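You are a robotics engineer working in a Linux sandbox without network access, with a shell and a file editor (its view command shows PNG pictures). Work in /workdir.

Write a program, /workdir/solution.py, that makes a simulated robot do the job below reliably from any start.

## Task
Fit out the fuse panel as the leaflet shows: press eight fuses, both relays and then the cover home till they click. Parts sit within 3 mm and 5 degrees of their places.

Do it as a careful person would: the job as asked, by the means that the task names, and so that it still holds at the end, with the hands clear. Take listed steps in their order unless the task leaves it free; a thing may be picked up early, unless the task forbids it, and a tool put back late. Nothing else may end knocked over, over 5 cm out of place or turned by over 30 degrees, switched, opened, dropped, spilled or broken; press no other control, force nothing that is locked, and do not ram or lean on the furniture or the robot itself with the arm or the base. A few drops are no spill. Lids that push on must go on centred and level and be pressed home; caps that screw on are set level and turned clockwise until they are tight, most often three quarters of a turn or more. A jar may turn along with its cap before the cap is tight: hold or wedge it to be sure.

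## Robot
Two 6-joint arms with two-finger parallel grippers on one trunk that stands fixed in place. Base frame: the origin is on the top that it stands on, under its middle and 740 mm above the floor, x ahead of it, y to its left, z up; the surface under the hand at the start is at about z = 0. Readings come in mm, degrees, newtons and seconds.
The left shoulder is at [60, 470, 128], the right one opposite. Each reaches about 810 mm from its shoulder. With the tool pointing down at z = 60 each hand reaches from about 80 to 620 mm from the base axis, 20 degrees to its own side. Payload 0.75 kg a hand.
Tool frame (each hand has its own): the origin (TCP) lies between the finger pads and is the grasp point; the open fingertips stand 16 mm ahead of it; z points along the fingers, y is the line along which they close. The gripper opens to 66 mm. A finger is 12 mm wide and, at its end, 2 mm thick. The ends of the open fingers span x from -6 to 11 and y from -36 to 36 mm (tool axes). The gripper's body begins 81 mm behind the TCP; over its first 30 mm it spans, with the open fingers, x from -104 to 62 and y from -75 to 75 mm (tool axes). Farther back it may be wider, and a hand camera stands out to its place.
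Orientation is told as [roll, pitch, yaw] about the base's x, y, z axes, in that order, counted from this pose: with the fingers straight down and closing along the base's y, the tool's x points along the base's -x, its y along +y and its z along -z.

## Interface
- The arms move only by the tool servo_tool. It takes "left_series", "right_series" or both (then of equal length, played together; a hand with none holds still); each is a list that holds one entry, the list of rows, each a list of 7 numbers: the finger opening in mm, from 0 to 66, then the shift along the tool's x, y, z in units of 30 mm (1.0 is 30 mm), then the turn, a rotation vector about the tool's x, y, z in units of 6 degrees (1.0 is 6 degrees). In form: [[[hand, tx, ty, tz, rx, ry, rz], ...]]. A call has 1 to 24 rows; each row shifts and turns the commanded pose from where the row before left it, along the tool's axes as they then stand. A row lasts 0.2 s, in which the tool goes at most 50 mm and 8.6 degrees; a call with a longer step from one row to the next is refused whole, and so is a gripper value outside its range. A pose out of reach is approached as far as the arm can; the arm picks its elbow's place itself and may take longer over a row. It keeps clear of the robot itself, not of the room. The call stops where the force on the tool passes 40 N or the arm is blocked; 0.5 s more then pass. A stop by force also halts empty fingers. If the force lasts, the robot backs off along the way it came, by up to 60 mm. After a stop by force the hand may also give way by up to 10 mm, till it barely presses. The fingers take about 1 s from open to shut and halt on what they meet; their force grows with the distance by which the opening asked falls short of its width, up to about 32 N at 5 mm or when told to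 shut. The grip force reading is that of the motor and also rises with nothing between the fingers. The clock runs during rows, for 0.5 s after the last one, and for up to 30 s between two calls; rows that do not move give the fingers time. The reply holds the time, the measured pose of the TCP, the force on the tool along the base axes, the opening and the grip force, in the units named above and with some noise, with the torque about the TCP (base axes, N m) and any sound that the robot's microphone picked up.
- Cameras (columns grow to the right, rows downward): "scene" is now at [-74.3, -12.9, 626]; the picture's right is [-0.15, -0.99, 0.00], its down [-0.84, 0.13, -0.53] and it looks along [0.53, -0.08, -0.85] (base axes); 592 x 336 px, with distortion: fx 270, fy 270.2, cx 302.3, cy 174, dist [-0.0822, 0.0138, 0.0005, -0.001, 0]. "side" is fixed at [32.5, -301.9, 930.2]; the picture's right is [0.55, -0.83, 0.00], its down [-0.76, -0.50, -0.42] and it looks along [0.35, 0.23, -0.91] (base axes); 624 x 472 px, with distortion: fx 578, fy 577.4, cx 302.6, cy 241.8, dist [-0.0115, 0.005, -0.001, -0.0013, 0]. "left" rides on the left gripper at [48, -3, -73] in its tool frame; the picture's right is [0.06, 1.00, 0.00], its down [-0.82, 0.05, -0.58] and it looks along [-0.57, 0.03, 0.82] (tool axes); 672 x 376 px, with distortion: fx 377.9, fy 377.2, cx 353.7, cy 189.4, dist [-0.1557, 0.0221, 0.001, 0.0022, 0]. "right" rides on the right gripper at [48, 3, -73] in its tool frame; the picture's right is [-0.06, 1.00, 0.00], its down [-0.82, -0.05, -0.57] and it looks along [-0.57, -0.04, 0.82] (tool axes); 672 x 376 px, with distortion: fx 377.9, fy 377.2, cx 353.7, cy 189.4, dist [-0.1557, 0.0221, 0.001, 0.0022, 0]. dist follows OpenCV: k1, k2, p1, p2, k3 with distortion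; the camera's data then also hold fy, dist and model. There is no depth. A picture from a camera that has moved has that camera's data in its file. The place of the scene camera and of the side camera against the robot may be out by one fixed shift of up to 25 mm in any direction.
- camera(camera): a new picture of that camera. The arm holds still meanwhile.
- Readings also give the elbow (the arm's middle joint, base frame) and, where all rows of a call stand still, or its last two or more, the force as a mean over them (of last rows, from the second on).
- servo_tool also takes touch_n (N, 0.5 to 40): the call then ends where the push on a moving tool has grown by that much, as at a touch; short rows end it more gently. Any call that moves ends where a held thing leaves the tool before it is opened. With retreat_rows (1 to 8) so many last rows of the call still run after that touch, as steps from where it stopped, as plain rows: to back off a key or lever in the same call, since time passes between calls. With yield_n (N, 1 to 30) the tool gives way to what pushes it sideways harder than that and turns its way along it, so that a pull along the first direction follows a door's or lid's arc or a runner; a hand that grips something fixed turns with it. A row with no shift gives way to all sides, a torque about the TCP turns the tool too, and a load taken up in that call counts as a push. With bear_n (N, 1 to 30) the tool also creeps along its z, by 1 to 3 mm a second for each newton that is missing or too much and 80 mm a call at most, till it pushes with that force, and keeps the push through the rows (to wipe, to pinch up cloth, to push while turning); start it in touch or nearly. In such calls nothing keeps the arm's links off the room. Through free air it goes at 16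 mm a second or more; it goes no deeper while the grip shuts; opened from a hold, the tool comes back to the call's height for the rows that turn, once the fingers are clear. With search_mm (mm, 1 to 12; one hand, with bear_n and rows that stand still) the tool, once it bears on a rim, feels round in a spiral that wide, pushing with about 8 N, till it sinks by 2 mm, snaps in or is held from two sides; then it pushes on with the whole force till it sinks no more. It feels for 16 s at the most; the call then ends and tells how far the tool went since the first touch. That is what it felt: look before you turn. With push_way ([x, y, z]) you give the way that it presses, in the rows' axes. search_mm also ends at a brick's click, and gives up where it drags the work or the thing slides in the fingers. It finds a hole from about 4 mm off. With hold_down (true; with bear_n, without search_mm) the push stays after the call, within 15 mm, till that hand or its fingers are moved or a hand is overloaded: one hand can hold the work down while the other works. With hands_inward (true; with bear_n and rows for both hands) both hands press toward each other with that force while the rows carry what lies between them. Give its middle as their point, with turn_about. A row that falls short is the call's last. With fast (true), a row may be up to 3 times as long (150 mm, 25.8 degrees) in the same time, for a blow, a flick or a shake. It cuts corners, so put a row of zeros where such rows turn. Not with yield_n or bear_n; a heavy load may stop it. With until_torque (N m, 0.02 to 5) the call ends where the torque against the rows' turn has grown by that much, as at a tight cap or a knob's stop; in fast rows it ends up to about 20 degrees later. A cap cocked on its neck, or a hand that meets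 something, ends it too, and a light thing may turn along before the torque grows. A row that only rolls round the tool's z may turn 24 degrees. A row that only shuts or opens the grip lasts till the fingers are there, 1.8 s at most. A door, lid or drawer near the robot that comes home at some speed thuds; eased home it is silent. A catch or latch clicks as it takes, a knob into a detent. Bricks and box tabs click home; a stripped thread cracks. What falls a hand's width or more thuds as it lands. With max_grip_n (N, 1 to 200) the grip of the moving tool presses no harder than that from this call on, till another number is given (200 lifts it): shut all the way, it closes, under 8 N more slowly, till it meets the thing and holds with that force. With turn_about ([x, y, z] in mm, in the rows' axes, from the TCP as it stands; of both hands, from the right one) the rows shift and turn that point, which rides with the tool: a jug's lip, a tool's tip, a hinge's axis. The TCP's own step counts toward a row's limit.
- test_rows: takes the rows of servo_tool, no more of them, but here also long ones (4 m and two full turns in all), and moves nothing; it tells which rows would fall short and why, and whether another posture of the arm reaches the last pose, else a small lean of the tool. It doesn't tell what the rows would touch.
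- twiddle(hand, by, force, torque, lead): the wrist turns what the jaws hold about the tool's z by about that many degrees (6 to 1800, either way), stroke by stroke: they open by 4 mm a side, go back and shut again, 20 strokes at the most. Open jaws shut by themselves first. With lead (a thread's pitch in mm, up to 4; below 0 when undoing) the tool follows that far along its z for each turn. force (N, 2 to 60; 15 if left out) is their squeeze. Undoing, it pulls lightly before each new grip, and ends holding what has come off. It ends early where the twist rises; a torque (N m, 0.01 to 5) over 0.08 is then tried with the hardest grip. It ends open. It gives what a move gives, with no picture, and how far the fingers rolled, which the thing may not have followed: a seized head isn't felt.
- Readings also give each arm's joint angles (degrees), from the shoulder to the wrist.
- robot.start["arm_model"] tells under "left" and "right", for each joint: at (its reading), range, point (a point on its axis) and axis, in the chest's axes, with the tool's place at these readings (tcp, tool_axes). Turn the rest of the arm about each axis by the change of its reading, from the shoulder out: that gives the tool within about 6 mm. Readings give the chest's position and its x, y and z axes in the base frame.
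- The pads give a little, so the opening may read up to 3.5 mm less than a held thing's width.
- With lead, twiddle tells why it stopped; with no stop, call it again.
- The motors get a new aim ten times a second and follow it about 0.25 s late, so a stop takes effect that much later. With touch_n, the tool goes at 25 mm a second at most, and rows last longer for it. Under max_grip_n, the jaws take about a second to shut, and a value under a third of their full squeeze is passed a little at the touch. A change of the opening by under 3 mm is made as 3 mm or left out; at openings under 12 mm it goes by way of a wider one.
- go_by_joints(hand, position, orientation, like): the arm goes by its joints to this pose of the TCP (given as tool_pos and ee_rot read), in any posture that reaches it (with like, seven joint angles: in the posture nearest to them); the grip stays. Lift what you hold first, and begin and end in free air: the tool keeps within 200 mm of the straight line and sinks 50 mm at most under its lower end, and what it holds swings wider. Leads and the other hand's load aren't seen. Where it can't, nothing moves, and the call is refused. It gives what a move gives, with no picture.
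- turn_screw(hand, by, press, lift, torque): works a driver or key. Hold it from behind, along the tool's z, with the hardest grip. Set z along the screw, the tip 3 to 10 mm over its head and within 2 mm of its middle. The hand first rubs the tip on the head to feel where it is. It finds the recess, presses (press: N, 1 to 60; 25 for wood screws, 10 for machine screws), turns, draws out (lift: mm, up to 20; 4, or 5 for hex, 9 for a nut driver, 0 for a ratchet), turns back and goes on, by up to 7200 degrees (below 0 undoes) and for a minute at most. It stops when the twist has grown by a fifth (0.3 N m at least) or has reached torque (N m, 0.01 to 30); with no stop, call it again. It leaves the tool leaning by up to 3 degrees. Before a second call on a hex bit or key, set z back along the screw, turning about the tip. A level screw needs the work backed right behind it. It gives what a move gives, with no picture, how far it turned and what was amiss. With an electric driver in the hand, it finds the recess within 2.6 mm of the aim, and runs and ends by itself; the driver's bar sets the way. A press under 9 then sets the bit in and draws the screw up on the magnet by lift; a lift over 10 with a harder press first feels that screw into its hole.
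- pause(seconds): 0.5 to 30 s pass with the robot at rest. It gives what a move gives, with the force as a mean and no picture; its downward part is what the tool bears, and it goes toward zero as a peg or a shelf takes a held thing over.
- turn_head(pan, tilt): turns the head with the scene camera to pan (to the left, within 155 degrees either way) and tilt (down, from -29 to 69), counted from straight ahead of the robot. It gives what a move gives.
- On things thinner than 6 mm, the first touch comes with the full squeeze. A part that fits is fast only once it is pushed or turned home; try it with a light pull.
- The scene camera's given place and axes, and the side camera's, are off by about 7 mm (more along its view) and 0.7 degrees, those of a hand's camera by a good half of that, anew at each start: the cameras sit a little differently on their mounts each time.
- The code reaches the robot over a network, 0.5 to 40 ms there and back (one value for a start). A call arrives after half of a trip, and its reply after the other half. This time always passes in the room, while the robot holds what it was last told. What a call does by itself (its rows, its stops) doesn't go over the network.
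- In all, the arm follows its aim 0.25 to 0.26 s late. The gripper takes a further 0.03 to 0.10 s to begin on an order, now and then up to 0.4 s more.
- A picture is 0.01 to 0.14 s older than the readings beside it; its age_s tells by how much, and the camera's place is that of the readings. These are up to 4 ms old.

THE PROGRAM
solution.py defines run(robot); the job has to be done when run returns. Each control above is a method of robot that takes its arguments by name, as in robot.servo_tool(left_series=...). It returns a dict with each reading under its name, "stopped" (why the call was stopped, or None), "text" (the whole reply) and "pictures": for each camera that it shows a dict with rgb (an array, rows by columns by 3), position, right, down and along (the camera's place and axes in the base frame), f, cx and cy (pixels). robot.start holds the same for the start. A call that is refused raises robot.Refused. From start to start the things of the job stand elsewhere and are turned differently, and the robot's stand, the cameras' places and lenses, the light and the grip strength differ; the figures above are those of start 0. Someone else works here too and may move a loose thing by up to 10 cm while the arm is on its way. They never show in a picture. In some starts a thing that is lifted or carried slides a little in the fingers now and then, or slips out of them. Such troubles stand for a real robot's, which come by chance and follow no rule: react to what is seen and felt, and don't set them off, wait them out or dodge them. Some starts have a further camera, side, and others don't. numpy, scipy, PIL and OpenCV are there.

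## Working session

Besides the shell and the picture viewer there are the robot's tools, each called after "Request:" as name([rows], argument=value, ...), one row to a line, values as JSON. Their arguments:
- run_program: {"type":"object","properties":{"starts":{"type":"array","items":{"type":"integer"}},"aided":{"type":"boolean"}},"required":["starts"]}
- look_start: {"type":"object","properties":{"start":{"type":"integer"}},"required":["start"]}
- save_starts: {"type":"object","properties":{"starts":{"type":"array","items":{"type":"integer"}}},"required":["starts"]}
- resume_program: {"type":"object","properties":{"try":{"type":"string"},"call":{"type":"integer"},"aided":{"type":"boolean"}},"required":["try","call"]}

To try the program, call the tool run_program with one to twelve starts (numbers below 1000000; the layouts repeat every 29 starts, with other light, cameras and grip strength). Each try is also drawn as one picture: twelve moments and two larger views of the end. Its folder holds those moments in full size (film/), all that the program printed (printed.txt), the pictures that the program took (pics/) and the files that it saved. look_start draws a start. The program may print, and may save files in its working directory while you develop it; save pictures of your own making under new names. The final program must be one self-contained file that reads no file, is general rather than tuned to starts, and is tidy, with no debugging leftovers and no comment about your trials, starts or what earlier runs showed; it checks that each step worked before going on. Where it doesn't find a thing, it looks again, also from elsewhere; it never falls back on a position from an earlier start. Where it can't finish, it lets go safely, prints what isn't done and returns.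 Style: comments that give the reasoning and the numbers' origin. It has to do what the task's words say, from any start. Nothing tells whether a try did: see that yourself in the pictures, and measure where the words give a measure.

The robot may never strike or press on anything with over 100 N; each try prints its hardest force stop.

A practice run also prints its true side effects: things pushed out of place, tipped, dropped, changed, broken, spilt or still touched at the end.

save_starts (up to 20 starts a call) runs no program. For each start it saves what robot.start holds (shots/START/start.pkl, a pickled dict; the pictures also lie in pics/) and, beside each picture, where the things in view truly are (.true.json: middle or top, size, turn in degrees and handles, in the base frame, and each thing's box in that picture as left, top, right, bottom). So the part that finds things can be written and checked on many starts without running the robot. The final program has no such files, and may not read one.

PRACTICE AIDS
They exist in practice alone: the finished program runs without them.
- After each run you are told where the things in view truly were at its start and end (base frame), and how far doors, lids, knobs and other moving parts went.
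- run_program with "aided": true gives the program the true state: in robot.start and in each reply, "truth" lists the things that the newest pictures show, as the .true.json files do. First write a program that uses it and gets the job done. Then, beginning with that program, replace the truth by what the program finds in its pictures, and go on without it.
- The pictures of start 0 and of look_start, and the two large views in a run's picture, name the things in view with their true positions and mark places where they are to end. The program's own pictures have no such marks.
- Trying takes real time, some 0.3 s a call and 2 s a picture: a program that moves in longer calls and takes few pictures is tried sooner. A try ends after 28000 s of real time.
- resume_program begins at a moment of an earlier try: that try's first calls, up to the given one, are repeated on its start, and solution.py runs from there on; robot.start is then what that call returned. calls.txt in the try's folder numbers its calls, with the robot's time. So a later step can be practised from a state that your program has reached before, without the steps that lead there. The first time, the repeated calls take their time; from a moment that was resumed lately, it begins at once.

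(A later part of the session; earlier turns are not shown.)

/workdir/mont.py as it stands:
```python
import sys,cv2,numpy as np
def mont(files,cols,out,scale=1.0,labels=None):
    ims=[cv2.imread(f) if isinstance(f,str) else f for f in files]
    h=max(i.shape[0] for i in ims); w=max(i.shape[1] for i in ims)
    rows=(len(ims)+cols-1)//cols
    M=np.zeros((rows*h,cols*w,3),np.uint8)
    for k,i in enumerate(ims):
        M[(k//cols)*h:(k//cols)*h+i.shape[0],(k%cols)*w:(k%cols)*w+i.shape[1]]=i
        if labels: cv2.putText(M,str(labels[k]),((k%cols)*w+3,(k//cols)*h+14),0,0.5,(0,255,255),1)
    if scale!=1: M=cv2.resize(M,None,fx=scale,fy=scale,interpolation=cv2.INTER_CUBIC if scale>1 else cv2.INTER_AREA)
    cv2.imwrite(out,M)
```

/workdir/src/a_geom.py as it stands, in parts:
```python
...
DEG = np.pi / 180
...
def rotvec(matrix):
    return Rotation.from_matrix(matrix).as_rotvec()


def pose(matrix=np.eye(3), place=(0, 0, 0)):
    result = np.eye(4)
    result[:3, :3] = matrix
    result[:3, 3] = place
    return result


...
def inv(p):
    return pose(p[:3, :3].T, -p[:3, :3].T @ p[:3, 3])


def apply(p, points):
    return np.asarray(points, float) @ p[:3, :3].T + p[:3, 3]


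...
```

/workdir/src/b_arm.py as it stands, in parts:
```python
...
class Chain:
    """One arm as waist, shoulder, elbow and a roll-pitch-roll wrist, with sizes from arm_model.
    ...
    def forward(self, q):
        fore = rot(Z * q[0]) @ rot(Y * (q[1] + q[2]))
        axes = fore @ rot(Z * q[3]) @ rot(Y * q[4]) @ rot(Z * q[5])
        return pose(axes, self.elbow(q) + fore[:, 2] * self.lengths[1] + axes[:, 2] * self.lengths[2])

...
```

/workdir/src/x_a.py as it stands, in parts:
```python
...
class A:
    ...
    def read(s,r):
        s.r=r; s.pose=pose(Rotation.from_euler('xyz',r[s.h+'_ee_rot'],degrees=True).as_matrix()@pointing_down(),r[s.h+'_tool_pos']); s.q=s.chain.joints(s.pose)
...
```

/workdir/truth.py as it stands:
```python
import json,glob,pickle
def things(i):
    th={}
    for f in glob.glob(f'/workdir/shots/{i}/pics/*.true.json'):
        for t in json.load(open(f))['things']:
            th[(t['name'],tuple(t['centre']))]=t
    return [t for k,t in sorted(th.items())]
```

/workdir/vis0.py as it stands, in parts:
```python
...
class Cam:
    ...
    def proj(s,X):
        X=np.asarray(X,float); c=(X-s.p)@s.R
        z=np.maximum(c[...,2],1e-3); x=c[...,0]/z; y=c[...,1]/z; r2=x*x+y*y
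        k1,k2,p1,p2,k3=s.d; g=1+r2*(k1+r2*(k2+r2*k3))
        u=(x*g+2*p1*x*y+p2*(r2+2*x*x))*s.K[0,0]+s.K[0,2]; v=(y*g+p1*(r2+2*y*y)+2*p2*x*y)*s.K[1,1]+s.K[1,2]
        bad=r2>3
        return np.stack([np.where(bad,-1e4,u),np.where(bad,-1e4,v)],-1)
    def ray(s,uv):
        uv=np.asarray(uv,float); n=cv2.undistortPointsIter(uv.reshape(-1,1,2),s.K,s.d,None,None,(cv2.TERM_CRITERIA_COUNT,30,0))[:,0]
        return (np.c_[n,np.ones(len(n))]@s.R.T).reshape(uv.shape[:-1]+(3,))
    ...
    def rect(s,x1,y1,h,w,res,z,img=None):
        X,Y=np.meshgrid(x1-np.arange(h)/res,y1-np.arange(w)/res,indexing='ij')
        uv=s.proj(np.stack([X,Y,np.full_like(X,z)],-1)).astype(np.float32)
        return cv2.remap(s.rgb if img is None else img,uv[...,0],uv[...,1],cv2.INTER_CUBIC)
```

View /workdir/v/e5.png

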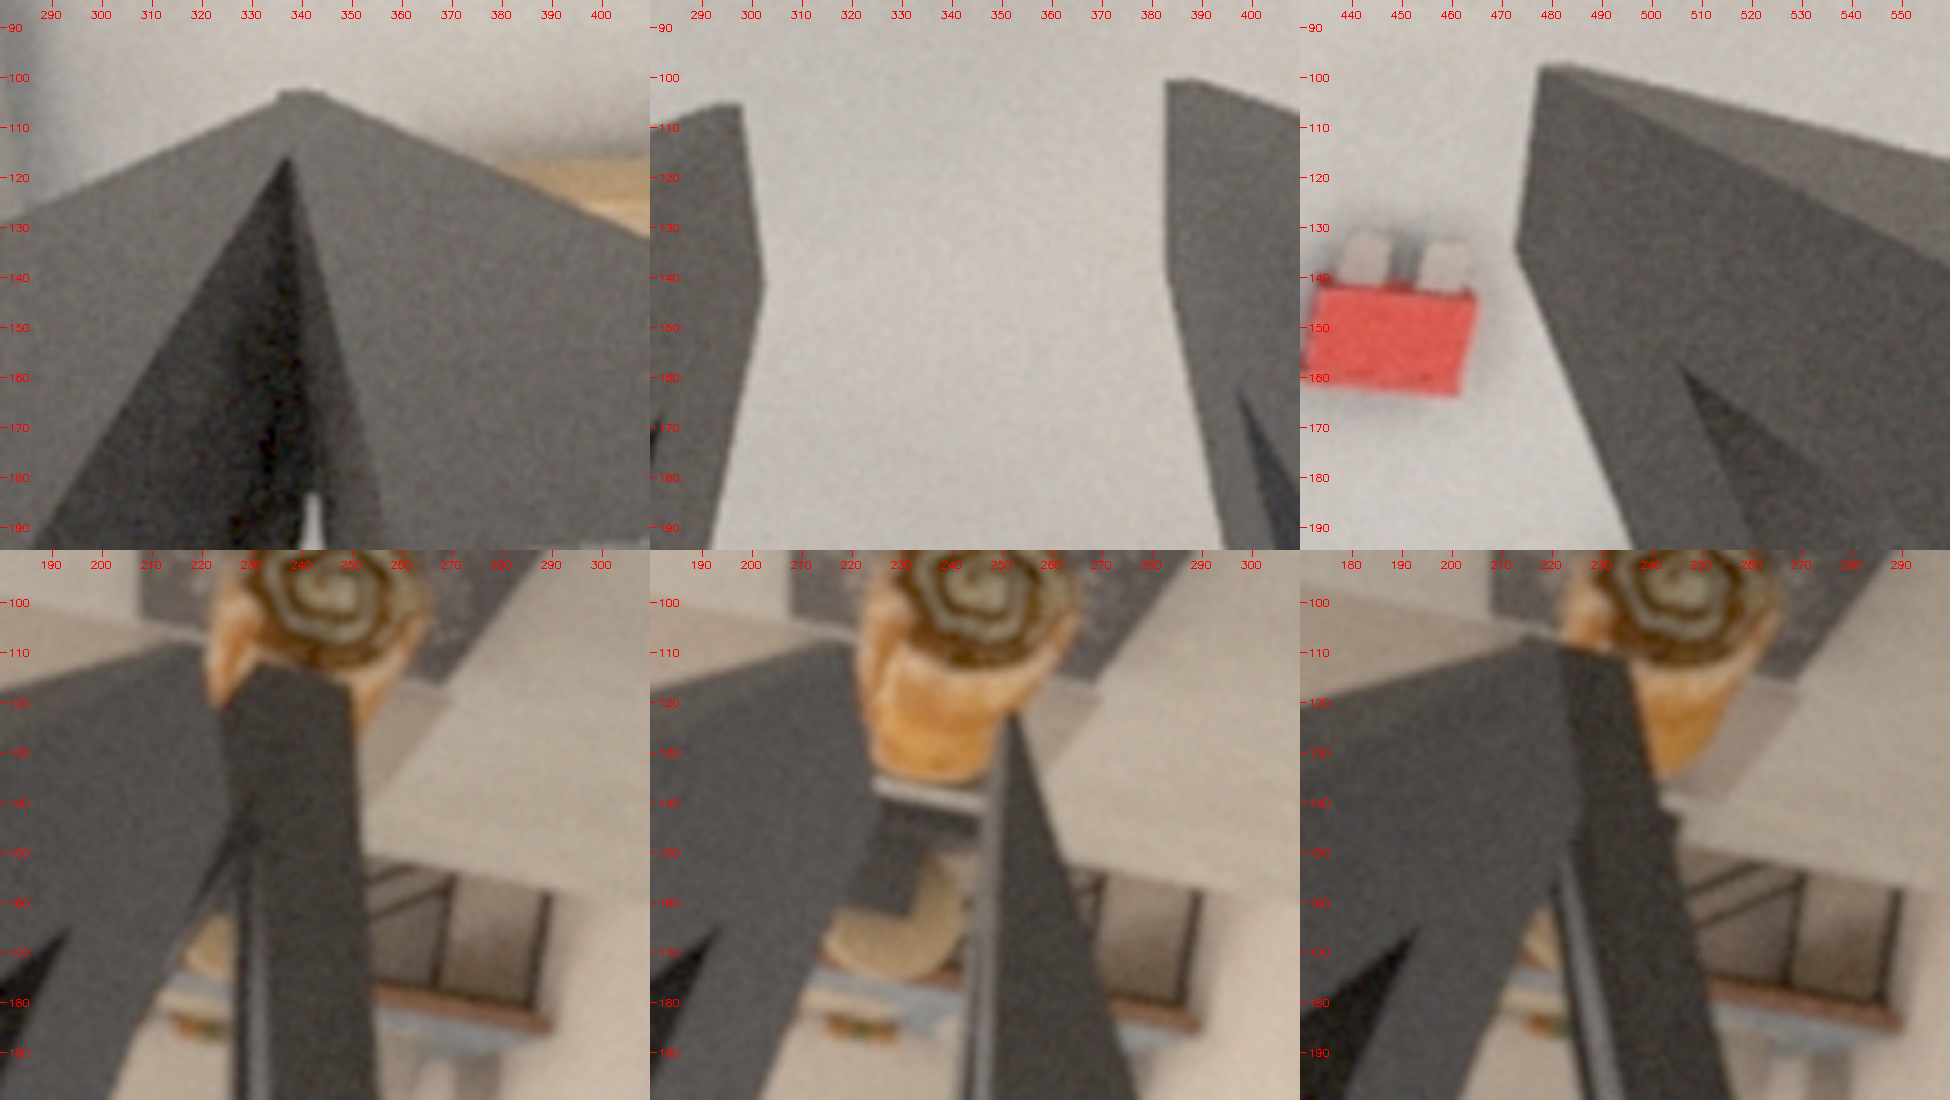

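```bash
cd /workdir && cat > /tmp/t.py <<'E'
exec(open('/workdir/src/a_geom.py').read())
import pickle,json
from vis0 import Cam
np.set_printoptions(precision=2,suppress=True,linewidth=200)
from mont import mont
def crop(l,x,y,w,h,s):
    im=l['pic']['rgb'][y:y+h,x:x+w,::-1]; im=(255*(im/255.)**0.6).astype(np.uint8)
    im=cv2.resize(im,None,fx=s,fy=s,interpolation=cv2.INTER_CUBIC)
    for u in range(x//10*10+10,x+w,10): cv2.line(im,(int((u-x+.5)*s),0),(int((u-x+.5)*s),6),(0,0,255)); cv2.putText(im,str(u),(int((u-x)*s)-10,18),0,0.35,(0,0,255))
    for v in range(y//10*10+10,y+h,10): cv2.line(im,(0,int((v-y+.5)*s)),(6,int((v-y+.5)*s)),(0,0,255)); cv2.putText(im,str(v),(8,int((v-y)*s)+6),0,0.35,(0,0,255))
    return im
log=pickle.load(open('runs/005_start2/log.pkl','rb'))
R=[l for l in log if l['kind']=='pic' and l['c']=='right']
l=R[5]; c=Cam(l['pic']); M=inv(l['R'])@pose(c.R,c.p); print(M, c.K)
def n(uv): return c.ray(np.array([uv],float))[0]@c.R
# right finger corners at gap 20.3 and 66
for name,a,b,lft in (('A',(382.7,100.5),(477.5,97.7),(297.8,105.2)),('B',(382.7,138),(472.5,134),(302.5,142))):
    ra,rb,rl=n(a),n(b),n(lft); ydir=M[:3,:3].T@Y
    s=np.linalg.lstsq(np.c_[-ra,rb],ydir*(66-20.3)/2,rcond=None)[0]
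    s2=np.linalg.lstsq(np.c_[-rl,ra],ydir*20.3,rcond=None)[0]
    print(name,s,s2,apply(M,ra*s[0]),apply(M,rl*s2[0]),apply(M,ra*s2[1]))
E
python /tmp/t.py; python - <<'E'
import sys; sys.path.insert(0,'/workdir')
from truth import things
print([[t['centre'][1]+200 for t in things(i) if t['name']=='fuse holder'] for i in range(29)])
E
```

```text
[[ -0.06  -0.82  -0.57  48.04]
 [  1.    -0.05  -0.04   4.38]
 [  0.    -0.57   0.82 -74.1 ]
 [  0.     0.     0.     1.  ]] [[377.9   0.  353.7]
 [  0.  377.2 189.4]
 [  0.    0.    1. ]]
A [89.3  88.53] [89.41 88.68] [13.77  9.04 11.2 ] [ 14.08 -11.29  10.65] [14.01  9.01 10.61]
B [95.01 94.18] [95.24 94.51] [ 3.72  8.84 11.13] [  4.03 -11.48  10.73] [ 3.95  8.81 10.68]
[[-10.0], [-60.0], [-60.0], [-10.0], [-60.0], [], [-10.0], [-110.0], [-60.0], [-60.0], [-60.0], [-110.0], [-60.0], [-160.0], [], [-60.0], [-60.0], [-60.0], [-60.0], [-60.0], [-60.0], [-60.0], [-60.0], [-60.0], [], [], [-60.0], [-141.0], [-60.0]]
```

```bash
cd /workdir && cat ba7.py && cat ba2.py | head -60 && ls v | head -80
```

```text
from ba2 import *
from mont import mont
idx=[i for i,o in obs if len(o)>=10 and meta[i][1]<20]
sc=1.0265; Rz=rv([0,0,np.radians(0.37)])
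for c in cams: c.p=Rz@((c.p-[365.4,-73.1,38])*sc)+[0,0,40.1]; c.R=Rz@c.R
pickle.dump((cams,read,meta,idx),open('v/cams.pkl','wb'))
if __name__=='__main__':
    M=mosaic(idx,60,104,1200,2080,10,40.0)
    def edge(p,c,sg,w=8):
        g=np.gradient(cv2.GaussianBlur(p[None],(0,0),1.5)[0])*sg; c=int(c); k=np.argmax(g[c-w:c+w+1])+c-w
        return k+(g[k+1]-g[k-1])/(2*(2*g[k]-g[k+1]-g[k-1]))
    print('plate y',[104-edge(M[r:r+100].mean(0),100,-1,15)/10 for r in (200,550,950)],[104-edge(M[r:r+100].mean(0),1980,-1,15)/10 for r in (200,550,950)])
    print('plate x',[60-edge(M[:,r:r+100].mean(1),90,-1,15)/10 for r in (200,950,1800)],[60-edge(M[:,r:r+100].mean(1),1110,-1,15)/10 for r in (200,950,1800)])
    V=cv2.cvtColor(np.clip((M-20)*4,0,255).astype(np.uint8),cv2.COLOR_GRAY2BGR)
    def P(x,y): return (int(round((104-y)*160)),int(round((60-x)*160)))
    for x in (30,-17):
        for y,hw,hh in [(72,10.9,3.9),(39,10.9,3.9),(6,10.9,3.9),(-27,10.9,3.9),(-68,12.7,8.9)]:
            for sx in(1,-1):
                for sy in (1,-1): cv2.circle(V,P(x+sx*hh,y+sy*hw),30,(0,0,255),-1,cv2.LINE_AA,4)
    cv2.imwrite('v/a.png',V[150:1000,150:1950])
    ims=[]
    def box(im,c,lo,hi,col,S):
        import itertools
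        C=np.array(list(itertools.product(*zip(lo,hi))),float)
        for a,b in itertools.combinations(range(8),2):
            if bin(a^b).count('1')==1:
                uv=(c.proj(np.linspace(C[a],C[b],20))+0.5)*S-0.5
                cv2.polylines(im,[(uv*16).astype(np.int32)],False,col,1,cv2.LINE_AA,4)
    for k in (9,10,14,17):
        c=cams[k]; S=1.4; im=cv2.resize(cv2.cvtColor(np.clip(c.rgb*1.6,0,255).astype(np.uint8),cv2.COLOR_RGB2BGR),None,fx=S,fy=S,interpolation=cv2.INTER_CUBIC)
        box(im,c,(-51,-94,28),(51,94,40),(0,0,255),S); box(im,c,(-55,-98,10),(55,98,28),(0,255,0),S); box(im,c,(-68,-112,0),(68,112,10),(255,0,0),S)
        ims.append(cv2.rotate(im,cv2.ROTATE_180))
    mont(ims,2,'v/b.png')
from vis0 import *
import warnings; warnings.simplefilter('ignore')
cams,read,meta,L,obs=pickle.load(open('v/ba.pkl','rb'))
def fmask(c):
    mask=np.full(c.rgb.shape[:2],1,np.float32)
    cv2.fillPoly(mask,[np.array([[0,180],[220,105],[235,150],[165,376],[0,376]]),np.array([[672,160],[490,90],[482,140],[570,376],[672,376]])],0)
    return cv2.erode(mask,np.ones((15,15),np.uint8),borderValue=0)
def mosaic(idx,x1,y1,h,w,res,z):
    st=[]
    for i in idx:
        c=cams[i]; g=cv2.cvtColor(c.rgb,cv2.COLOR_RGB2GRAY).astype(np.float32)
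        a=c.rect(x1,y1,h,w,res,z,g); mk=c.rect(x1,y1,h,w,res,z,fmask(c))>0.99
        if mk.sum()<100: continue
        a=a/np.percentile(a[mk],40)*55; a[~mk]=np.nan; st.append(a)
    return np.nan_to_num(np.nanmedian(np.array(st),0)).astype(np.float32)
if __name__=='__main__':
    idx=[i for i,o in obs if meta[i][1]<20]
    M=mosaic(idx,420,25,880,1600,8,38)
    # socket outlines from gradient peaks
    S=[]
    for u,v,hw,hh in [(291,181,42,14),(420,181,42,14),(548,182,42,14),(677,183,42,14),(837,185,48,32),(290,363,42,14),(419,364,42,14),(548,365,42,14),(676,366,42,14),(837,367,48,32)]:
        u=(u-180)*2;v=(v-80)*2;hw*=2;hh*=2
        def edge(p,c,sg):
            g=np.gradient(cv2.GaussianBlur(p[None],(0,0),1.0)[0])*sg; w=g[c-7:c+8]; k=np.argmax(w)+c-7
            return k+(g[k+1]-g[k-1])/(2*(2*g[k]-g[k+1]-g[k-1]))
        ph=M[v-hh//2:v+hh//2].mean(0); pv=M[:,u-hw//2:u+hw//2].mean(1)
        l,r,t,b=edge(ph,u-hw,-1),edge(ph,u+hw,1),edge(pv,v-hh,-1),edge(pv,v+hh,1)
        S.append([420-(t+b)/16,25-(l+r)/16,(b-t)/8,(r-l)/8])
    S=np.array(S);print(S)
    pickle.dump(S,open('v/S.pkl','wb'))
    cv2.imwrite('v/a.png',np.clip(M*2.5,0,255).astype(np.uint8))
D1.pkl
D2.pkl
D4.pkl
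S.pkl
a.png
b.png
ba.pkl
c.png
cams.pkl
d.png
e1.png
e2.png
e3.png
e4.png
e5.png
```

```bash
cd /workdir && cat > words.py <<'E'
from vis0 import *
import warnings; warnings.simplefilter('ignore')
from scipy import ndimage
cams,read,meta,idx=pickle.load(open('v/cams.pkl','rb'))
def fmask(c):
    mask=np.full(c.rgb.shape[:2],1,np.float32)
    cv2.fillPoly(mask,[np.array([[0,180],[220,105],[235,150],[165,376],[0,376]]),np.array([[672,160],[490,90],[482,140],[570,376],[672,376]])],0)
    return cv2.erode(mask,np.ones((15,15),np.uint8),borderValue=0)
def mosaic(idx,x1,y1,h,w,res,z):
    st=[]
    for i in idx:
        c=cams[i]; g=cv2.cvtColor(c.rgb,cv2.COLOR_RGB2GRAY).astype(np.float32)
        a=c.rect(x1,y1,h,w,res,z,g); mk=c.rect(x1,y1,h,w,res,z,fmask(c))>0.99
        if mk.sum()<100: continue
        a=a/np.percentile(a[mk],40)*55; a[~mk]=np.nan; st.append(a)
    return np.nan_to_num(np.nanmedian(np.array(st),0)).astype(np.float32)
res=8
M=mosaic(idx,60.15,104.25,120*res,208*res,res,40.1)
ink=np.clip(M-60,0,None)
V=cv2.cvtColor(np.clip(M*1.5,0,255).astype(np.uint8),cv2.COLOR_GRAY2BGR)
m=ink>50; m[:15*res]=0; m[-12*res:]=0; m[:,:12*res]=0; m[:,-12*res:]=0
lab,n=ndimage.label(cv2.dilate(m.astype(np.uint8),np.ones((1,4*res),np.uint8)))
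out=[]
for k,s in enumerate(ndimage.find_objects(lab)):
    r=lab==k+1
    vv,uu=np.nonzero(r&m)
    if len(vv)<100: continue
    box=(vv.min(),vv.max(),uu.min(),uu.max())
    w=ink[box[0]-6:box[1]+7,box[2]-8:box[3]+9]; cv_,cu=ndimage.center_of_mass(w)
    cv_+=box[0]-6; cu+=box[2]-8
    out.append((60-cv_/res,104-cu/res,60-(box[0]+box[1])/2/res,104-(box[2]+box[3])/2/res,(box[1]-box[0]+1)/res,(box[3]-box[2]+1)/res))
    cv2.rectangle(V,(box[2],box[0]),(box[3],box[1]),(0,0,255)); cv2.circle(V,(int(cu),int(cv_)),3,(0,255,0),-1)
for x in (30,-17):
    for y,hw,hh in [(72,10.9,3.8),(39,10.9,3.8),(6,10.9,3.8),(-27,10.9,3.8),(-68,12.65,8.8)]:
        cv2.rectangle(V,(int((104-y-hw)*res),int((60-x-hh)*res)),(int((104-y+hw)*res),int((60-x+hh)*res)),(255,255,0))
out.sort(key=lambda o:(-round(o[1]/34.+0.8),-o[0]))
print(np.array(out))
cv2.imwrite('v/a.png',V); np.save('v/plate.npy',M)
E
python words.py
```

```text
[[ 21.22  72.67  21.    72.44   6.88  17.75]
 [ 12.89  72.37  12.94  72.44   7.    13.  ]
 [-26.21  71.98 -26.19  72.31   7.    21.25]
 [-34.5   71.96 -34.38  72.44   6.88  14.5 ]
 [ 21.02  39.52  21.    39.38   7.12  21.12]
 [ 12.92  39.55  13.    39.56   7.12  13.  ]
 [-25.9   39.56 -26.19  39.31   7.    14.5 ]
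 [-34.52  39.95 -34.38  39.62   7.12  13.88]
 [ 20.97   6.34  20.94   6.31   7.    17.25]
 [ 12.79   6.43  12.94   6.38   7.     9.62]
 [-26.2    6.19 -26.19   6.38   7.    10.88]
 [-34.45   6.29 -34.38   6.25   7.12  13.12]
 [ 20.87 -26.89  20.94 -26.81   7.25  16.5 ]
 [ 12.84 -26.62  12.94 -26.81   7.    13.75]
 [-26.15 -26.76 -26.19 -26.69   7.25  22.5 ]
 [-34.45 -26.76 -34.38 -26.81   7.12  13.  ]
 [ 16.65 -67.72  16.44 -68.     7.25  17.88]
 [  8.19 -67.41   8.25 -68.     7.12  18.62]
 [-30.44 -67.79 -30.69 -68.06   7.25  14.5 ]
 [-38.74 -67.36 -38.75 -68.     7.12  18.62]]
```

View /workdir/v/a.png

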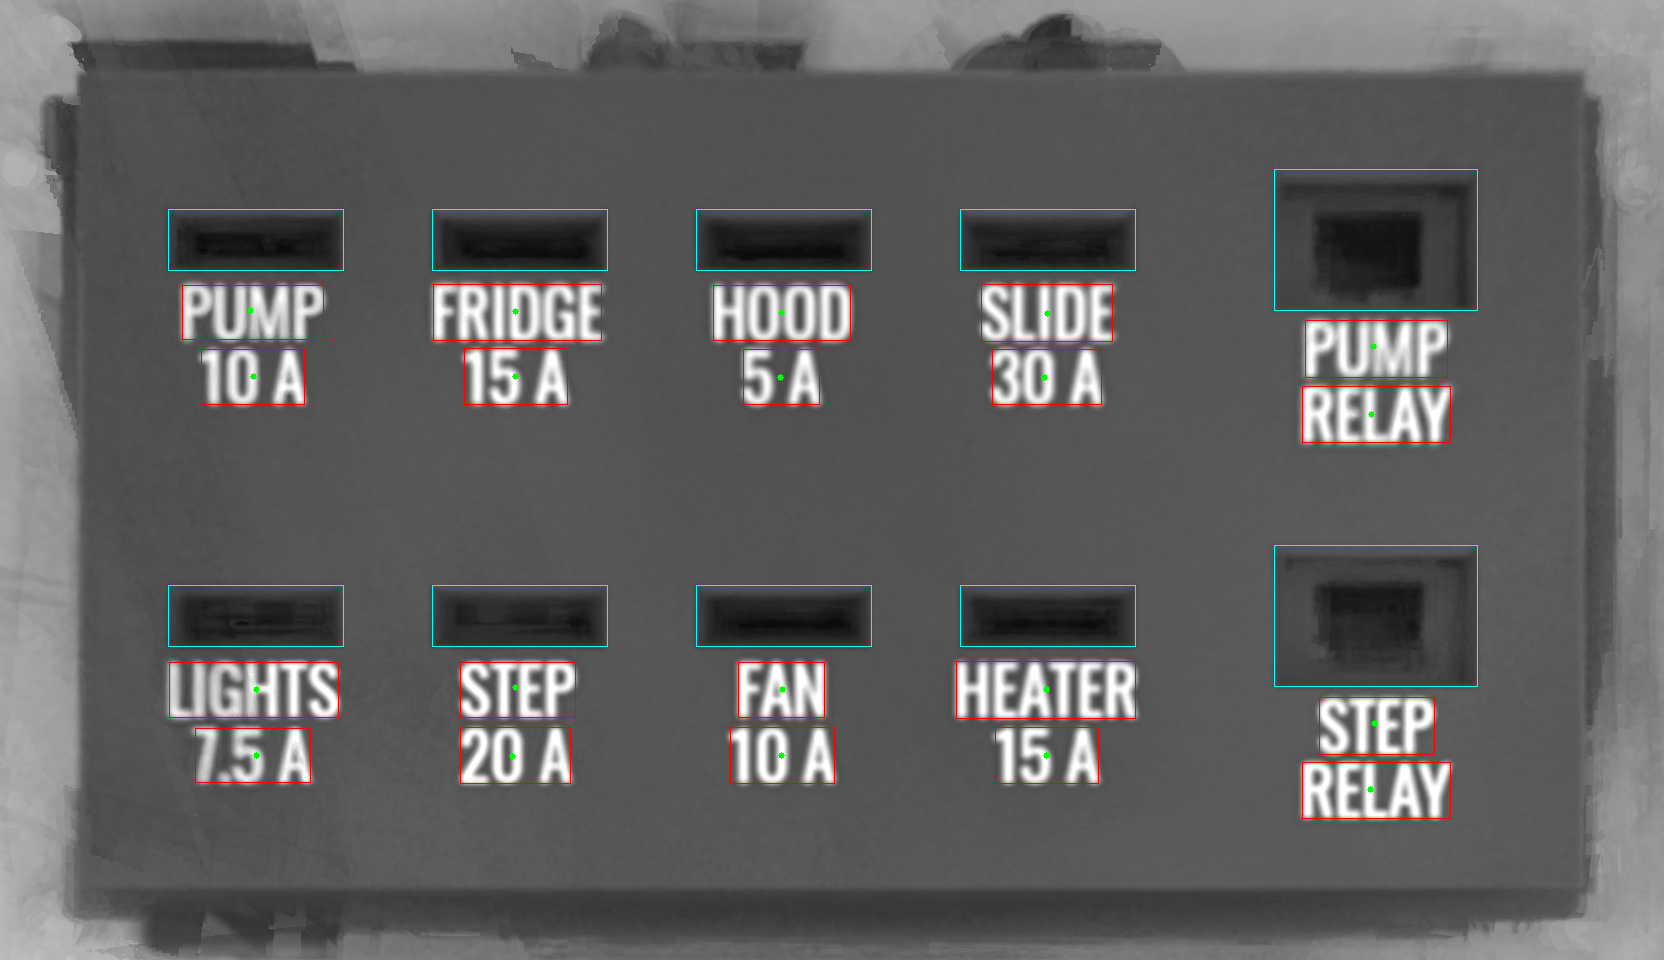

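```bash
cd /workdir && ls shots/0 shots/0/pics && python -c "
from mont import mont
import glob
mont([glob.glob(f'shots/{i}/pics/*scene.png')[0] for i in range(30)],5,'v/a.png',0.66,list(range(30)))"
```

```text
shots/0:
pics
start.pkl

shots/0/pics:
000_left.json
000_left.png
000_left.true.json
000_right.json
000_right.png
000_right.true.json
000_scene.json
000_scene.png
000_scene.true.json
000_side.json
000_side.png
000_side.true.json
```

View /workdir/v/a.png

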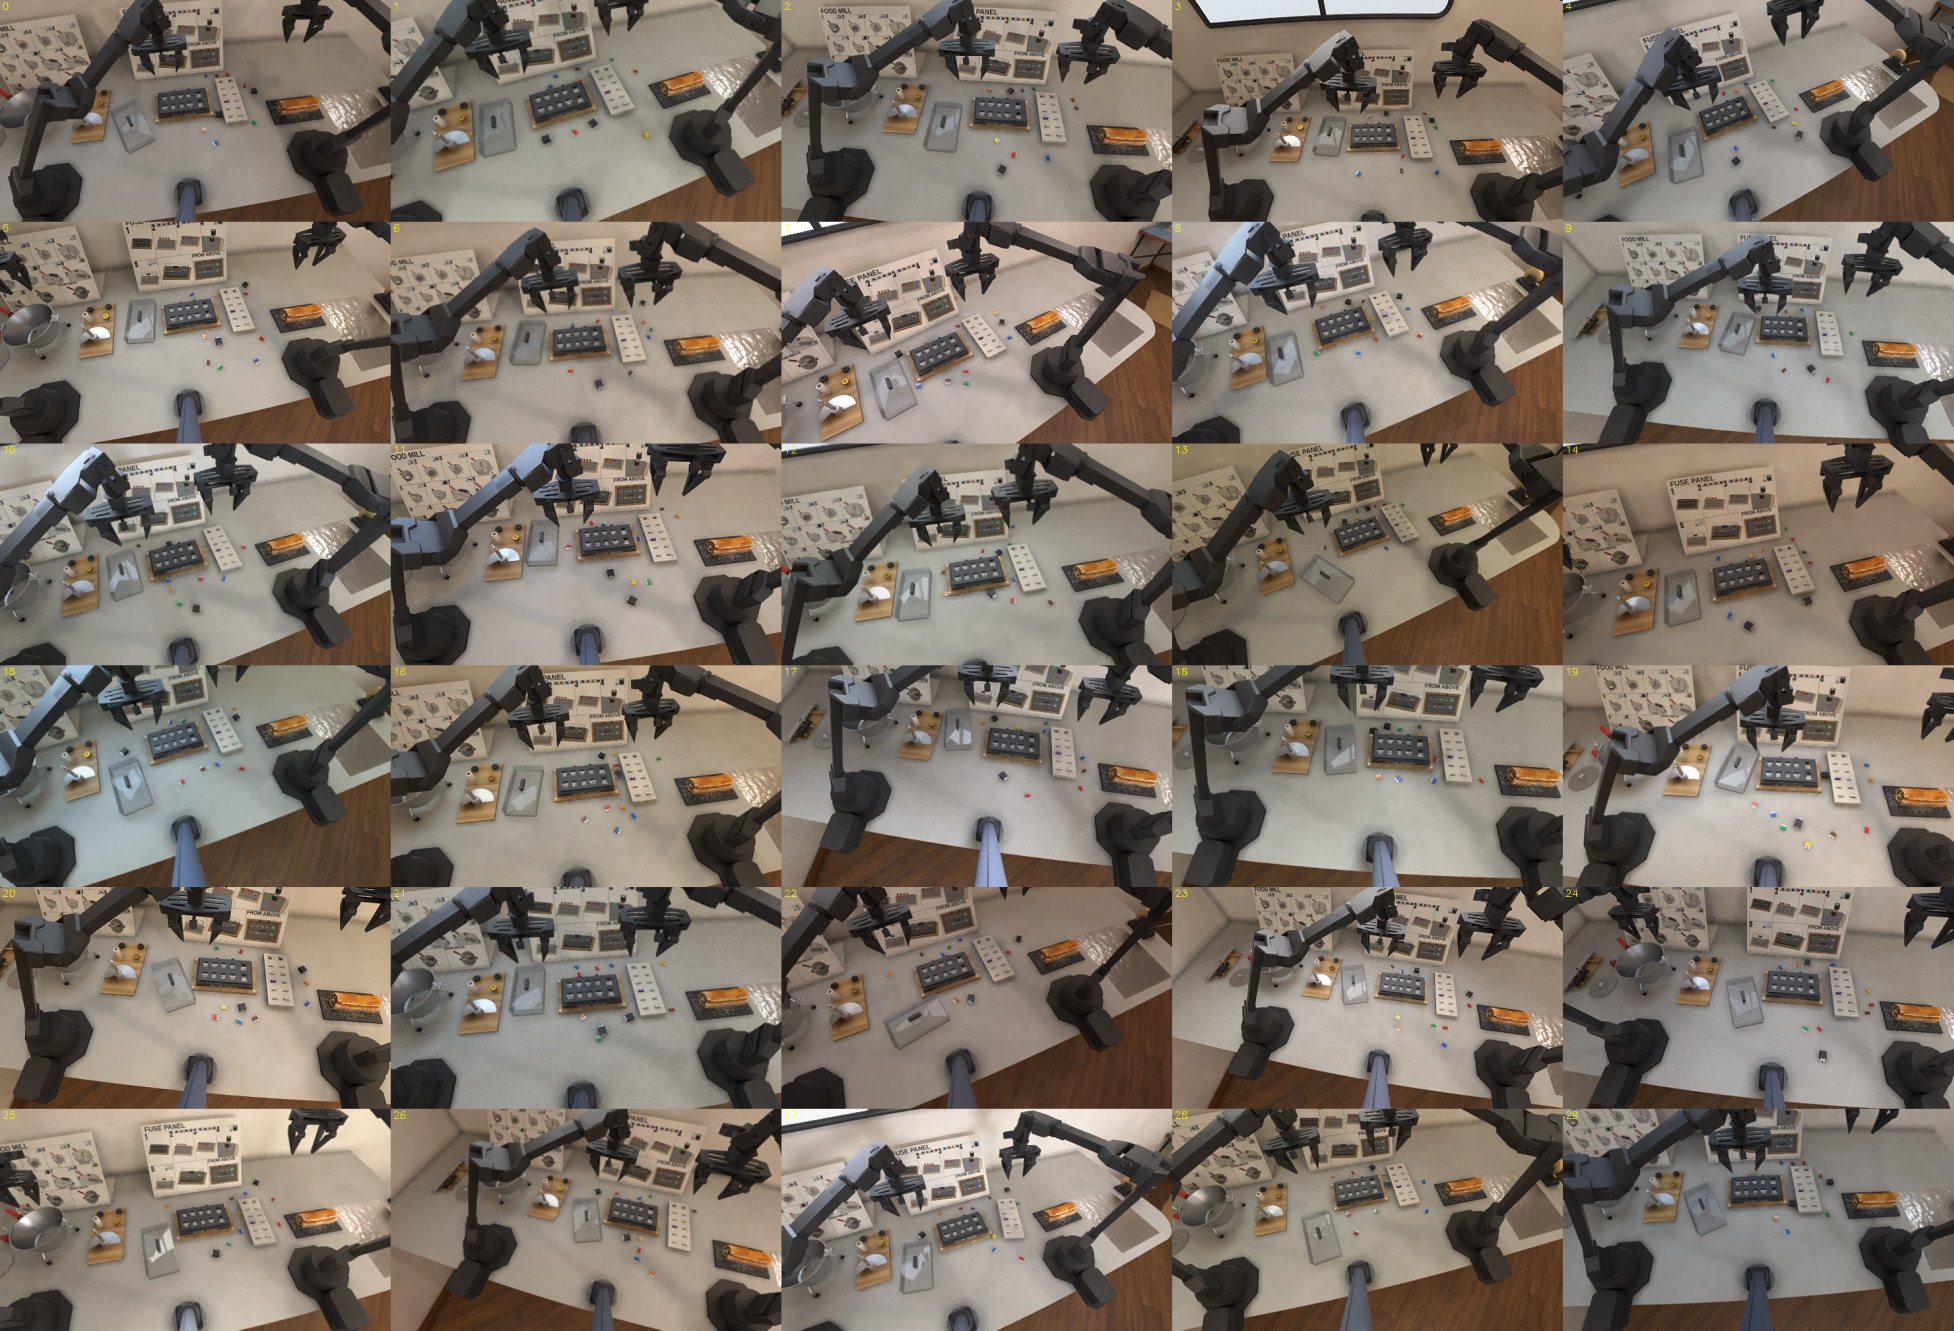

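```bash
cd /workdir && python - <<'E'
import pickle,numpy as np
s=pickle.load(open('shots/2/start.pkl','rb'))
p=s['pictures']['right']; print({k:v for k,v in p.items() if k!='rgb'}, p['rgb'].dtype); print([k for k in s if k!='pictures'])
import json; print(open('shots/2/pics/000_side.true.json').read()[:1500])
E
sed -n 1,200p kin.py | head -40
```

```text
{'position': array([ 283.4, -253.9,  319.9]), 'right': array([ 0.0581,  0.9982, -0.0078]), 'down': array([ 0.8218, -0.0434,  0.5682]), 'along': array([ 0.5669, -0.0393, -0.8229]), 'f': 377.9, 'cx': 353.7, 'cy': 189.4, 'fy': 377.2, 'dist': array([-0.1557,  0.0221,  0.001 ,  0.0022,  0.    ]), 'model': 'radial', 'age_s': 0.069} uint8
['stopped', 'text', 'time_s', 'left_tool_pos', 'left_ee_rot', 'left_force', 'left_wrist_torque', 'left_finger_gap', 'left_grip_force', 'left_joint angles', 'left_elbow', 'right_tool_pos', 'right_ee_rot', 'right_force', 'right_wrist_torque', 'right_finger_gap', 'right_grip_force', 'right_joint angles', 'right_elbow', 'chest position', 'chest axes', 'head pan, tilt', 'arm_model']
{"time_s": 0.0, "things": [{"name": "red blade fuse", "centre": [453.0, -386.0, 3.0], "size": [19.0, 5.0, 19.0], "yaw": -159.0, "tilt": 90, "foot_top_z": [0.0, 5.0], "box": [350, 121, 362, 131]}, {"name": "blue blade fuse", "centre": [179.0, -230.0, 3.0], "size": [19.0, 5.0, 19.0], "yaw": 2.0, "tilt": 90, "foot_top_z": [0.0, 5.0], "box": [396, 258, 411, 272]}, {"name": "orange blade fuse", "centre": [481.0, -15.0, 3.0], "size": [19.0, 5.0, 19.0], "yaw": -98.0, "tilt": 90, "foot_top_z": [0.0, 5.0], "box": [174, 212, 188, 224]}, {"name": "green blade fuse", "centre": [505.0, -215.0, 3.0], "size": [19.0, 5.0, 19.0], "yaw": -141.0, "tilt": 90, "foot_top_z": [0.0, 5.0], "box": [260, 147, 273, 157]}, {"name": "brown blade fuse",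 "centre": [406.0, -385.0, 3.0], "size": [19.0, 5.0, 19.0], "yaw": 39.0, "tilt": 90, "foot_top_z": [0.0, 5.0], "box": [369, 134, 381, 143]}, {"name": "yellow blade fuse", "centre": [235.0, -49.0, 3.0], "size": [19.0, 5.0, 19.0], "yaw": -126.0, "tilt": 90, "foot_top_z": [0.0, 5.0], "box": [284, 300, 298, 312]}, {"name": "red blade fuse", "centre": [182.0, -114.0, 3.0], "size": [19.0, 5.0, 19.0], "yaw": 172.0, "tilt": 90, "foot_top_z": [0.0, 5.0], "box": [337, 299, 354, 313]}, {"name": "blue blade fuse", "centre": [490.0, -165.0, 3.0], "size": [19.0, 5.0, 19.0], "yaw": -169.0, "tilt": 90, "foot_top_z": [0.0, 5.0], "box": [242, 166, 256, 177]}, {"name": "relay", "centre": [480.0, -109.0, 8.0], "size": [22.0, 15.0, 31.0], "yaw": -129.0, "tilt": 90, "foot_top_z":
import numpy as np, time, os, pickle
from scipy.spatial.transform import Rotation as Rot
R0=np.diag([-1.,1,-1])
def ori(r,p,y): return Rot.from_euler('xyz',[r,p,y],degrees=True).as_matrix()@R0
def rv(v): return Rot.from_rotvec(v).as_matrix()
def logR(R): return Rot.from_matrix(R).as_rotvec()
class Kin:
    def __init__(s,start,h):
        m=start['arm_model'][h]; idx=[0,1,3,4,5,6]; c=np.array(start['chest position'])
        s.idx=idx
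        s.at=np.radians(np.array(m['at'])[idx]); s.pt=np.array(m['point'])[idx]+c; s.ax=np.array(m['axis'])[idx]
        s.ax/=np.linalg.norm(s.ax,axis=1)[:,None]
        s.p=np.array(m['tcp'])+c; s.R=Rot.from_matrix(np.array(m['tool_axes']).T).as_matrix()
    def fk(s,q,jac=False):
        R=np.eye(3);t=np.zeros(3);A=[];P=[]
        for i in range(6):
            A.append(R@s.ax[i]);P.append(R@s.pt[i]+t)
            Q=rv(s.ax[i]*(q[i]-s.at[i]))
            t=t+R@(s.pt[i]-Q@s.pt[i]);R=R@Q
        p=R@s.p+t
        if jac:
            A=np.array(A);P=np.array(P)
            return p,R@s.R,np.vstack([np.cross(A,p-P).T,A.T])
        return p,R@s.R
    def ik(s,p,R,q):
        q=np.array(q,float)
        for i in range(30):
            pp,RR,J=s.fk(q,True)
            e=np.r_[p-pp,logR(R@RR.T)]
            if np.abs(e*[1,1,1,200,200,200]).max()<1e-4: break
            d=np.linalg.solve(J,e); q+=d/max(1,np.abs(d).max()/0.3)
        return q
```

```bash
cd /workdir && cat > /tmp/t.py <<'E'
exec(open('/workdir/src/a_geom.py').read()); exec(open('/workdir/src/b_arm.py').read())
import pickle
np.set_printoptions(precision=2,suppress=True,linewidth=200)
for f,st,sl in (('006_start2',2,slice(None)),('005_start2',2,slice(0,24)),('005_start4',4,slice(0,24)),('005_start4',4,slice(24,48))):
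    s=pickle.load(open(f'/workdir/shots/{st}/start.pkl','rb'))
    c=Chain(s['arm_model']['right'],s['chest position'])
    log=[l for l in pickle.load(open(f'runs/{f}/log.pkl','rb')) if 'qc' in l][sl]
    def jac(q):
        p=c.forward(q); J=[]
        for d in np.eye(6)*1e-5:
            u=c.forward(q+d); J.append(np.r_[(u[:3,3]-p[:3,3])/1000,rotvec(u[:3,:3]@p[:3,:3].T)]/1e-5)
        return np.array(J).T
    T=np.array([jac(l['q']).T@np.r_[l['r']['right_force'],l['r']['right_wrist_torque']] for l in log])
    E=np.array([l['q']-l['qc'] for l in log])
    for j in range(6):
        k,b=np.polyfit(E[:,j],T[:,j],1); r=np.corrcoef(E[:,j],T[:,j])[0,1]
        print(f,j,'K %.1f (inv %.1f) zero at %.2f deg r %.2f  range'%(k,k/r**2,-b/k/DEG,r),np.percentile(T[:,j],[2,98]))
E
python /tmp/t.py
```

```text
006_start2 0 K 103.1 (inv 1238.8) zero at 0.03 deg r 0.29  range [-1.15  1.3 ]
006_start2 1 K 102.1 (inv 160.7) zero at 0.76 deg r 0.80  range [-1.54  2.22]
006_start2 2 K 149.4 (inv 318.3) zero at 0.46 deg r 0.69  range [-1.99  2.26]
006_start2 3 K -7.7 (inv -904.2) zero at 0.18 deg r -0.09  range [-0.39  0.56]
006_start2 4 K 24.6 (inv 1521.9) zero at 0.04 deg r 0.13  range [-1.38  1.34]
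006_start2 5 K 0.1 (inv 1896.8) zero at -4.81 deg r 0.01  range [-0.06  0.07]
005_start2 0 K 13.1 (inv 4216.7) zero at 0.56 deg r 0.06  range [-1.33  1.05]
005_start2 1 K 53.5 (inv 281.4) zero at 0.38 deg r 0.44  range [-0.28  1.85]
005_start2 2 K 142.1 (inv 366.8) zero at 0.22 deg r 0.62  range [-1.76  2.32]
005_start2 3 K 9.2 (inv 622.5) zero at -1.28 deg r 0.12  range [-0.29  0.51]
005_start2 4 K 21.9 (inv 1004.8) zero at -0.61 deg r 0.15  range [-1.37  1.61]
005_start2 5 K -0.0 (inv -5032.4) zero at 1.46 deg r -0.00  range [-0.06  0.05]
005_start4 0 K 17.0 (inv 2799.3) zero at 0.36 deg r 0.08  range [-1.17  1.02]
005_start4 1 K 64.6 (inv 162.0) zero at 0.56 deg r 0.63  range [-0.48  2.12]
005_start4 2 K 134.1 (inv 458.1) zero at 0.29 deg r 0.54  range [-1.85  2.22]
005_start4 3 K 7.5 (inv 515.6) zero at -1.01 deg r 0.12  range [-0.37  0.53]
005_start4 4 K 41.2 (inv 777.6) zero at -0.28 deg r 0.23  range [-1.34  1.16]
005_start4 5 K 0.7 (inv 146.3) zero at -0.34 deg r 0.07  range [-0.08  0.07]
005_start4 0 K -67.7 (inv -300.7) zero at -0.10 deg r -0.47  range [-0.69  1.01]
005_start4 1 K 89.5 (inv 317.4) zero at 0.47 deg r 0.53  range [-0.25  2.15]
005_start4 2 K 153.7 (inv 213.1) zero at 0.44 deg r 0.85  range [-1.79  1.77]
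005_start4 3 K -42.0 (inv -186.5) zero at 0.49 deg r -0.47  range [-0.35  0.63]
005_start4 4 K 59.1 (inv 266.4) zero at -0.11 deg r 0.47  range [-1.38  0.69]
005_start4 5 K 2.1 (inv 57.6) zero at -0.25 deg r 0.19  range [-0.08  0.11]
```

```bash
cd /workdir && cat > /tmp/t.py <<'E'
exec(open('/workdir/src/a_geom.py').read())
import pickle,json
from vis0 import Cam
from mont import mont
ims=[]
for st in (2,4):
  log=pickle.load(open(f'runs/005_start{st}/log.pkl','rb'))
  L=[l for l in log if l['kind']=='pic' and l['c']=='left']
  for k,plane in ((7,'x'),(8,'y'),(9,'x'),(0,'x')):
    l=L[k]; c=Cam(l['pic']); S=2.2
    a,z=np.meshgrid(np.arange(-150*S,110*S)/S,np.arange(-200*S,40*S)/S) if k==0 else np.meshgrid(np.arange(-110*S,110*S)/S,np.arange(-200*S,40*S)/S)
    P=np.stack([a,0*a,z] if plane=='x' else [0*a,a,z],-1)
    uv=c.proj(apply(l['R'],P)).astype(np.float32)
    im=cv2.remap(c.rgb[...,::-1],uv[...,0],uv[...,1],cv2.INTER_CUBIC); im=(255*(im/255.)**0.5).astype(np.uint8)
    a0=a[0,0]
    for t in range(-140,111,20): cv2.line(im,(int((t-a0)*S),0),(int((t-a0)*S),999),(0,0,255) if t==0 else (200,200,0),1); cv2.putText(im,str(t),(int((t-a0)*S),12),0,0.35,(0,0,255))
    for t in range(-180,41,20): cv2.line(im,(0,int((t+200)*S)),(999,int((t+200)*S)),(0,0,255) if t==0 else (200,200,0),1); cv2.putText(im,str(t),(0,int((t+200)*S)),0,0.35,(0,0,255))
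    ims.append(im)
mont(ims,4,'v/a.png',0.88)
E
PYTHONPATH=. python /tmp/t.py
```

```text
Traceback (most recent call last):
  File "/tmp/t.py", line 1, in <module>
    exec(open('/workdir/src/a_geom.py').read())
    ~~~~^^^^^^^^^^^^^^^^^^^^^^^^^^^^^^^^^^^^^^^
  File "<string>", line 1, in <module>
ModuleNotFoundError: No module named 'cv2'
```

View /workdir/v/a.png

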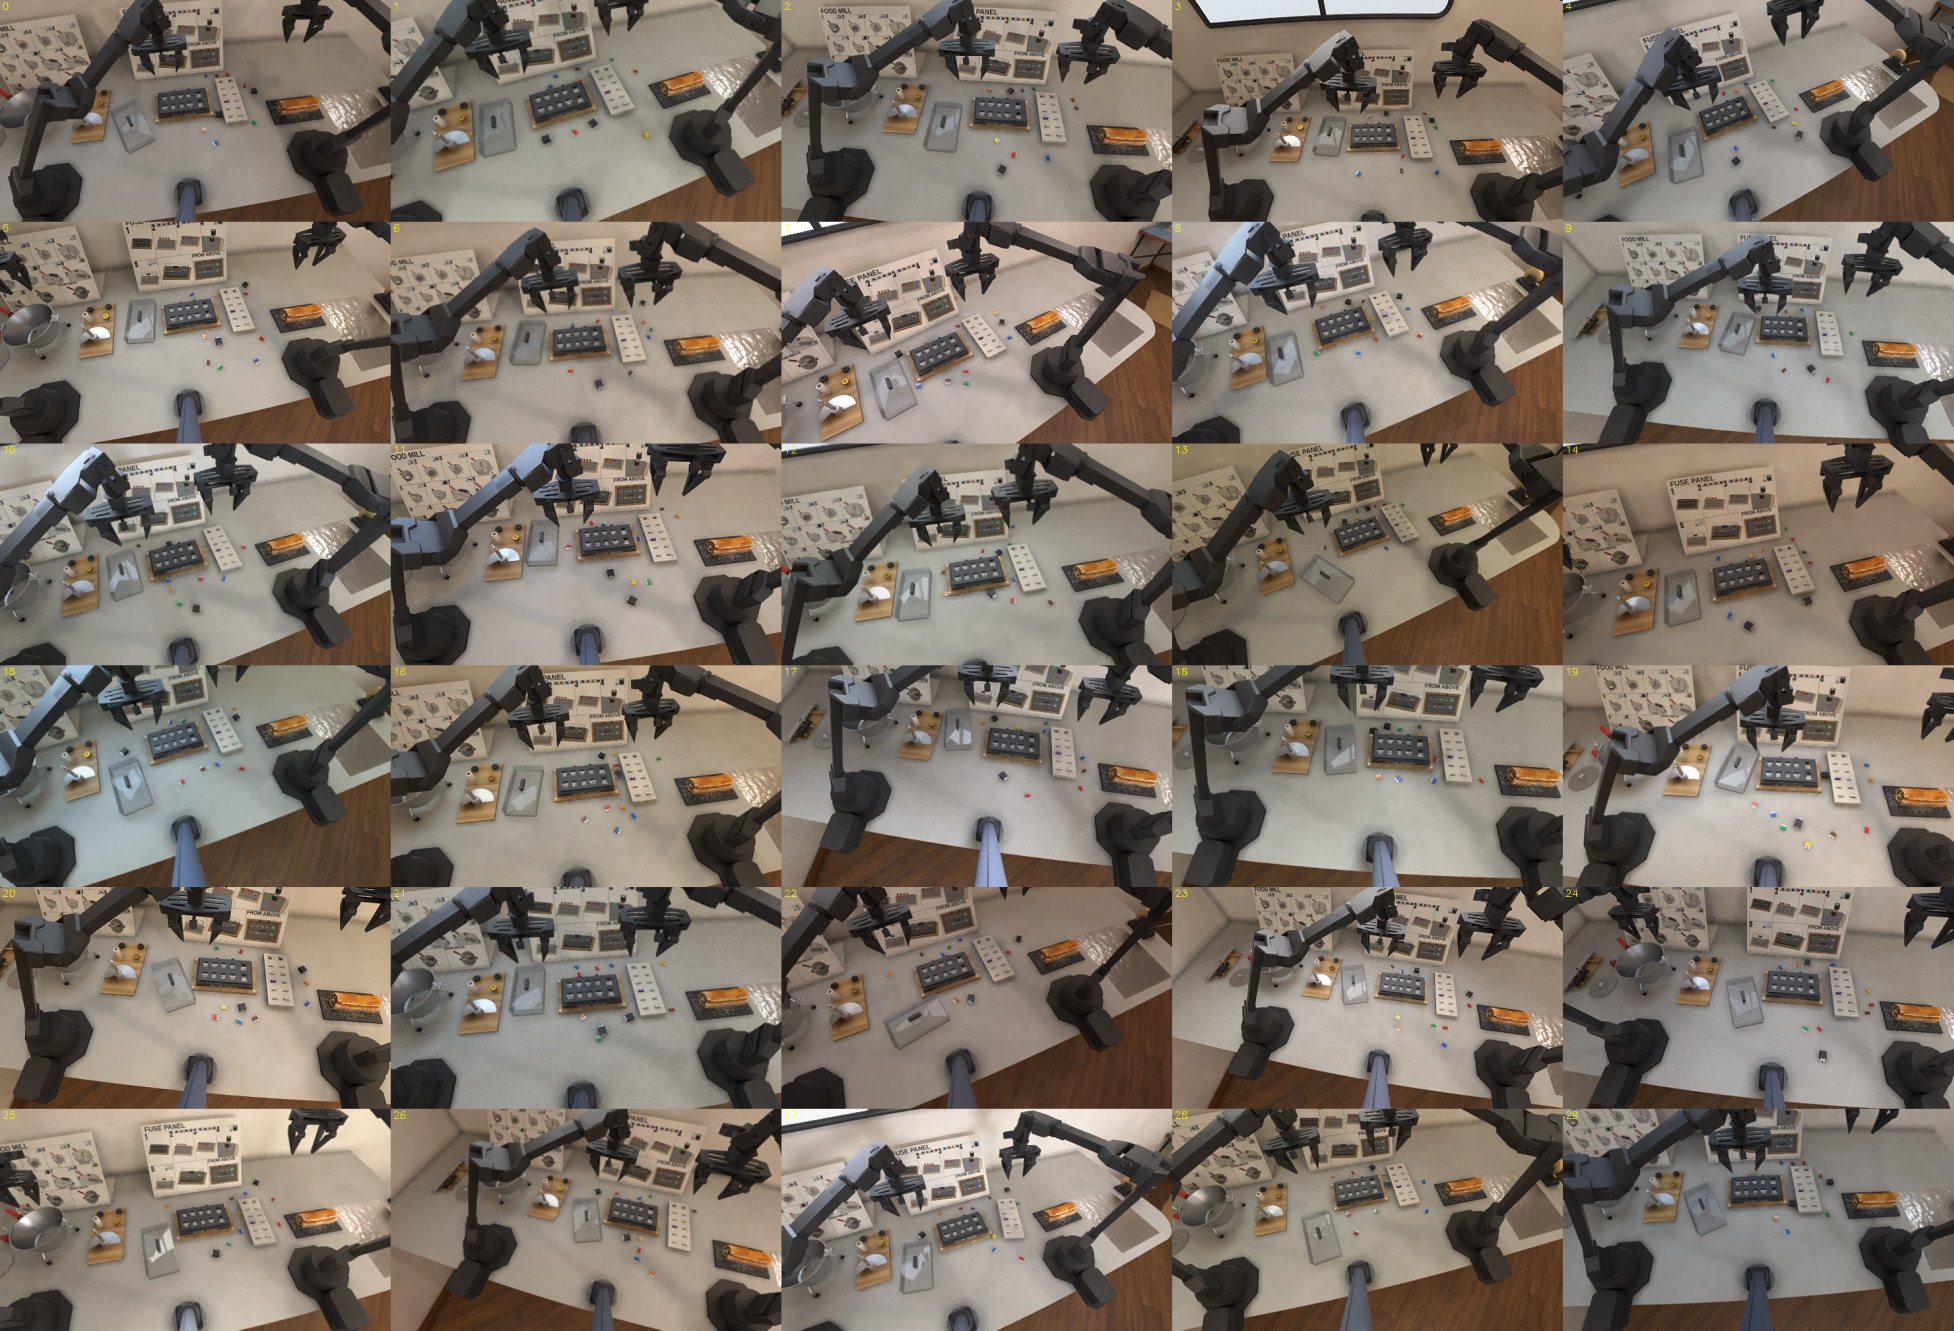

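```bash
cd /workdir && cp /tmp/t.py t.py && python t.py
```

```text
(no output)
```

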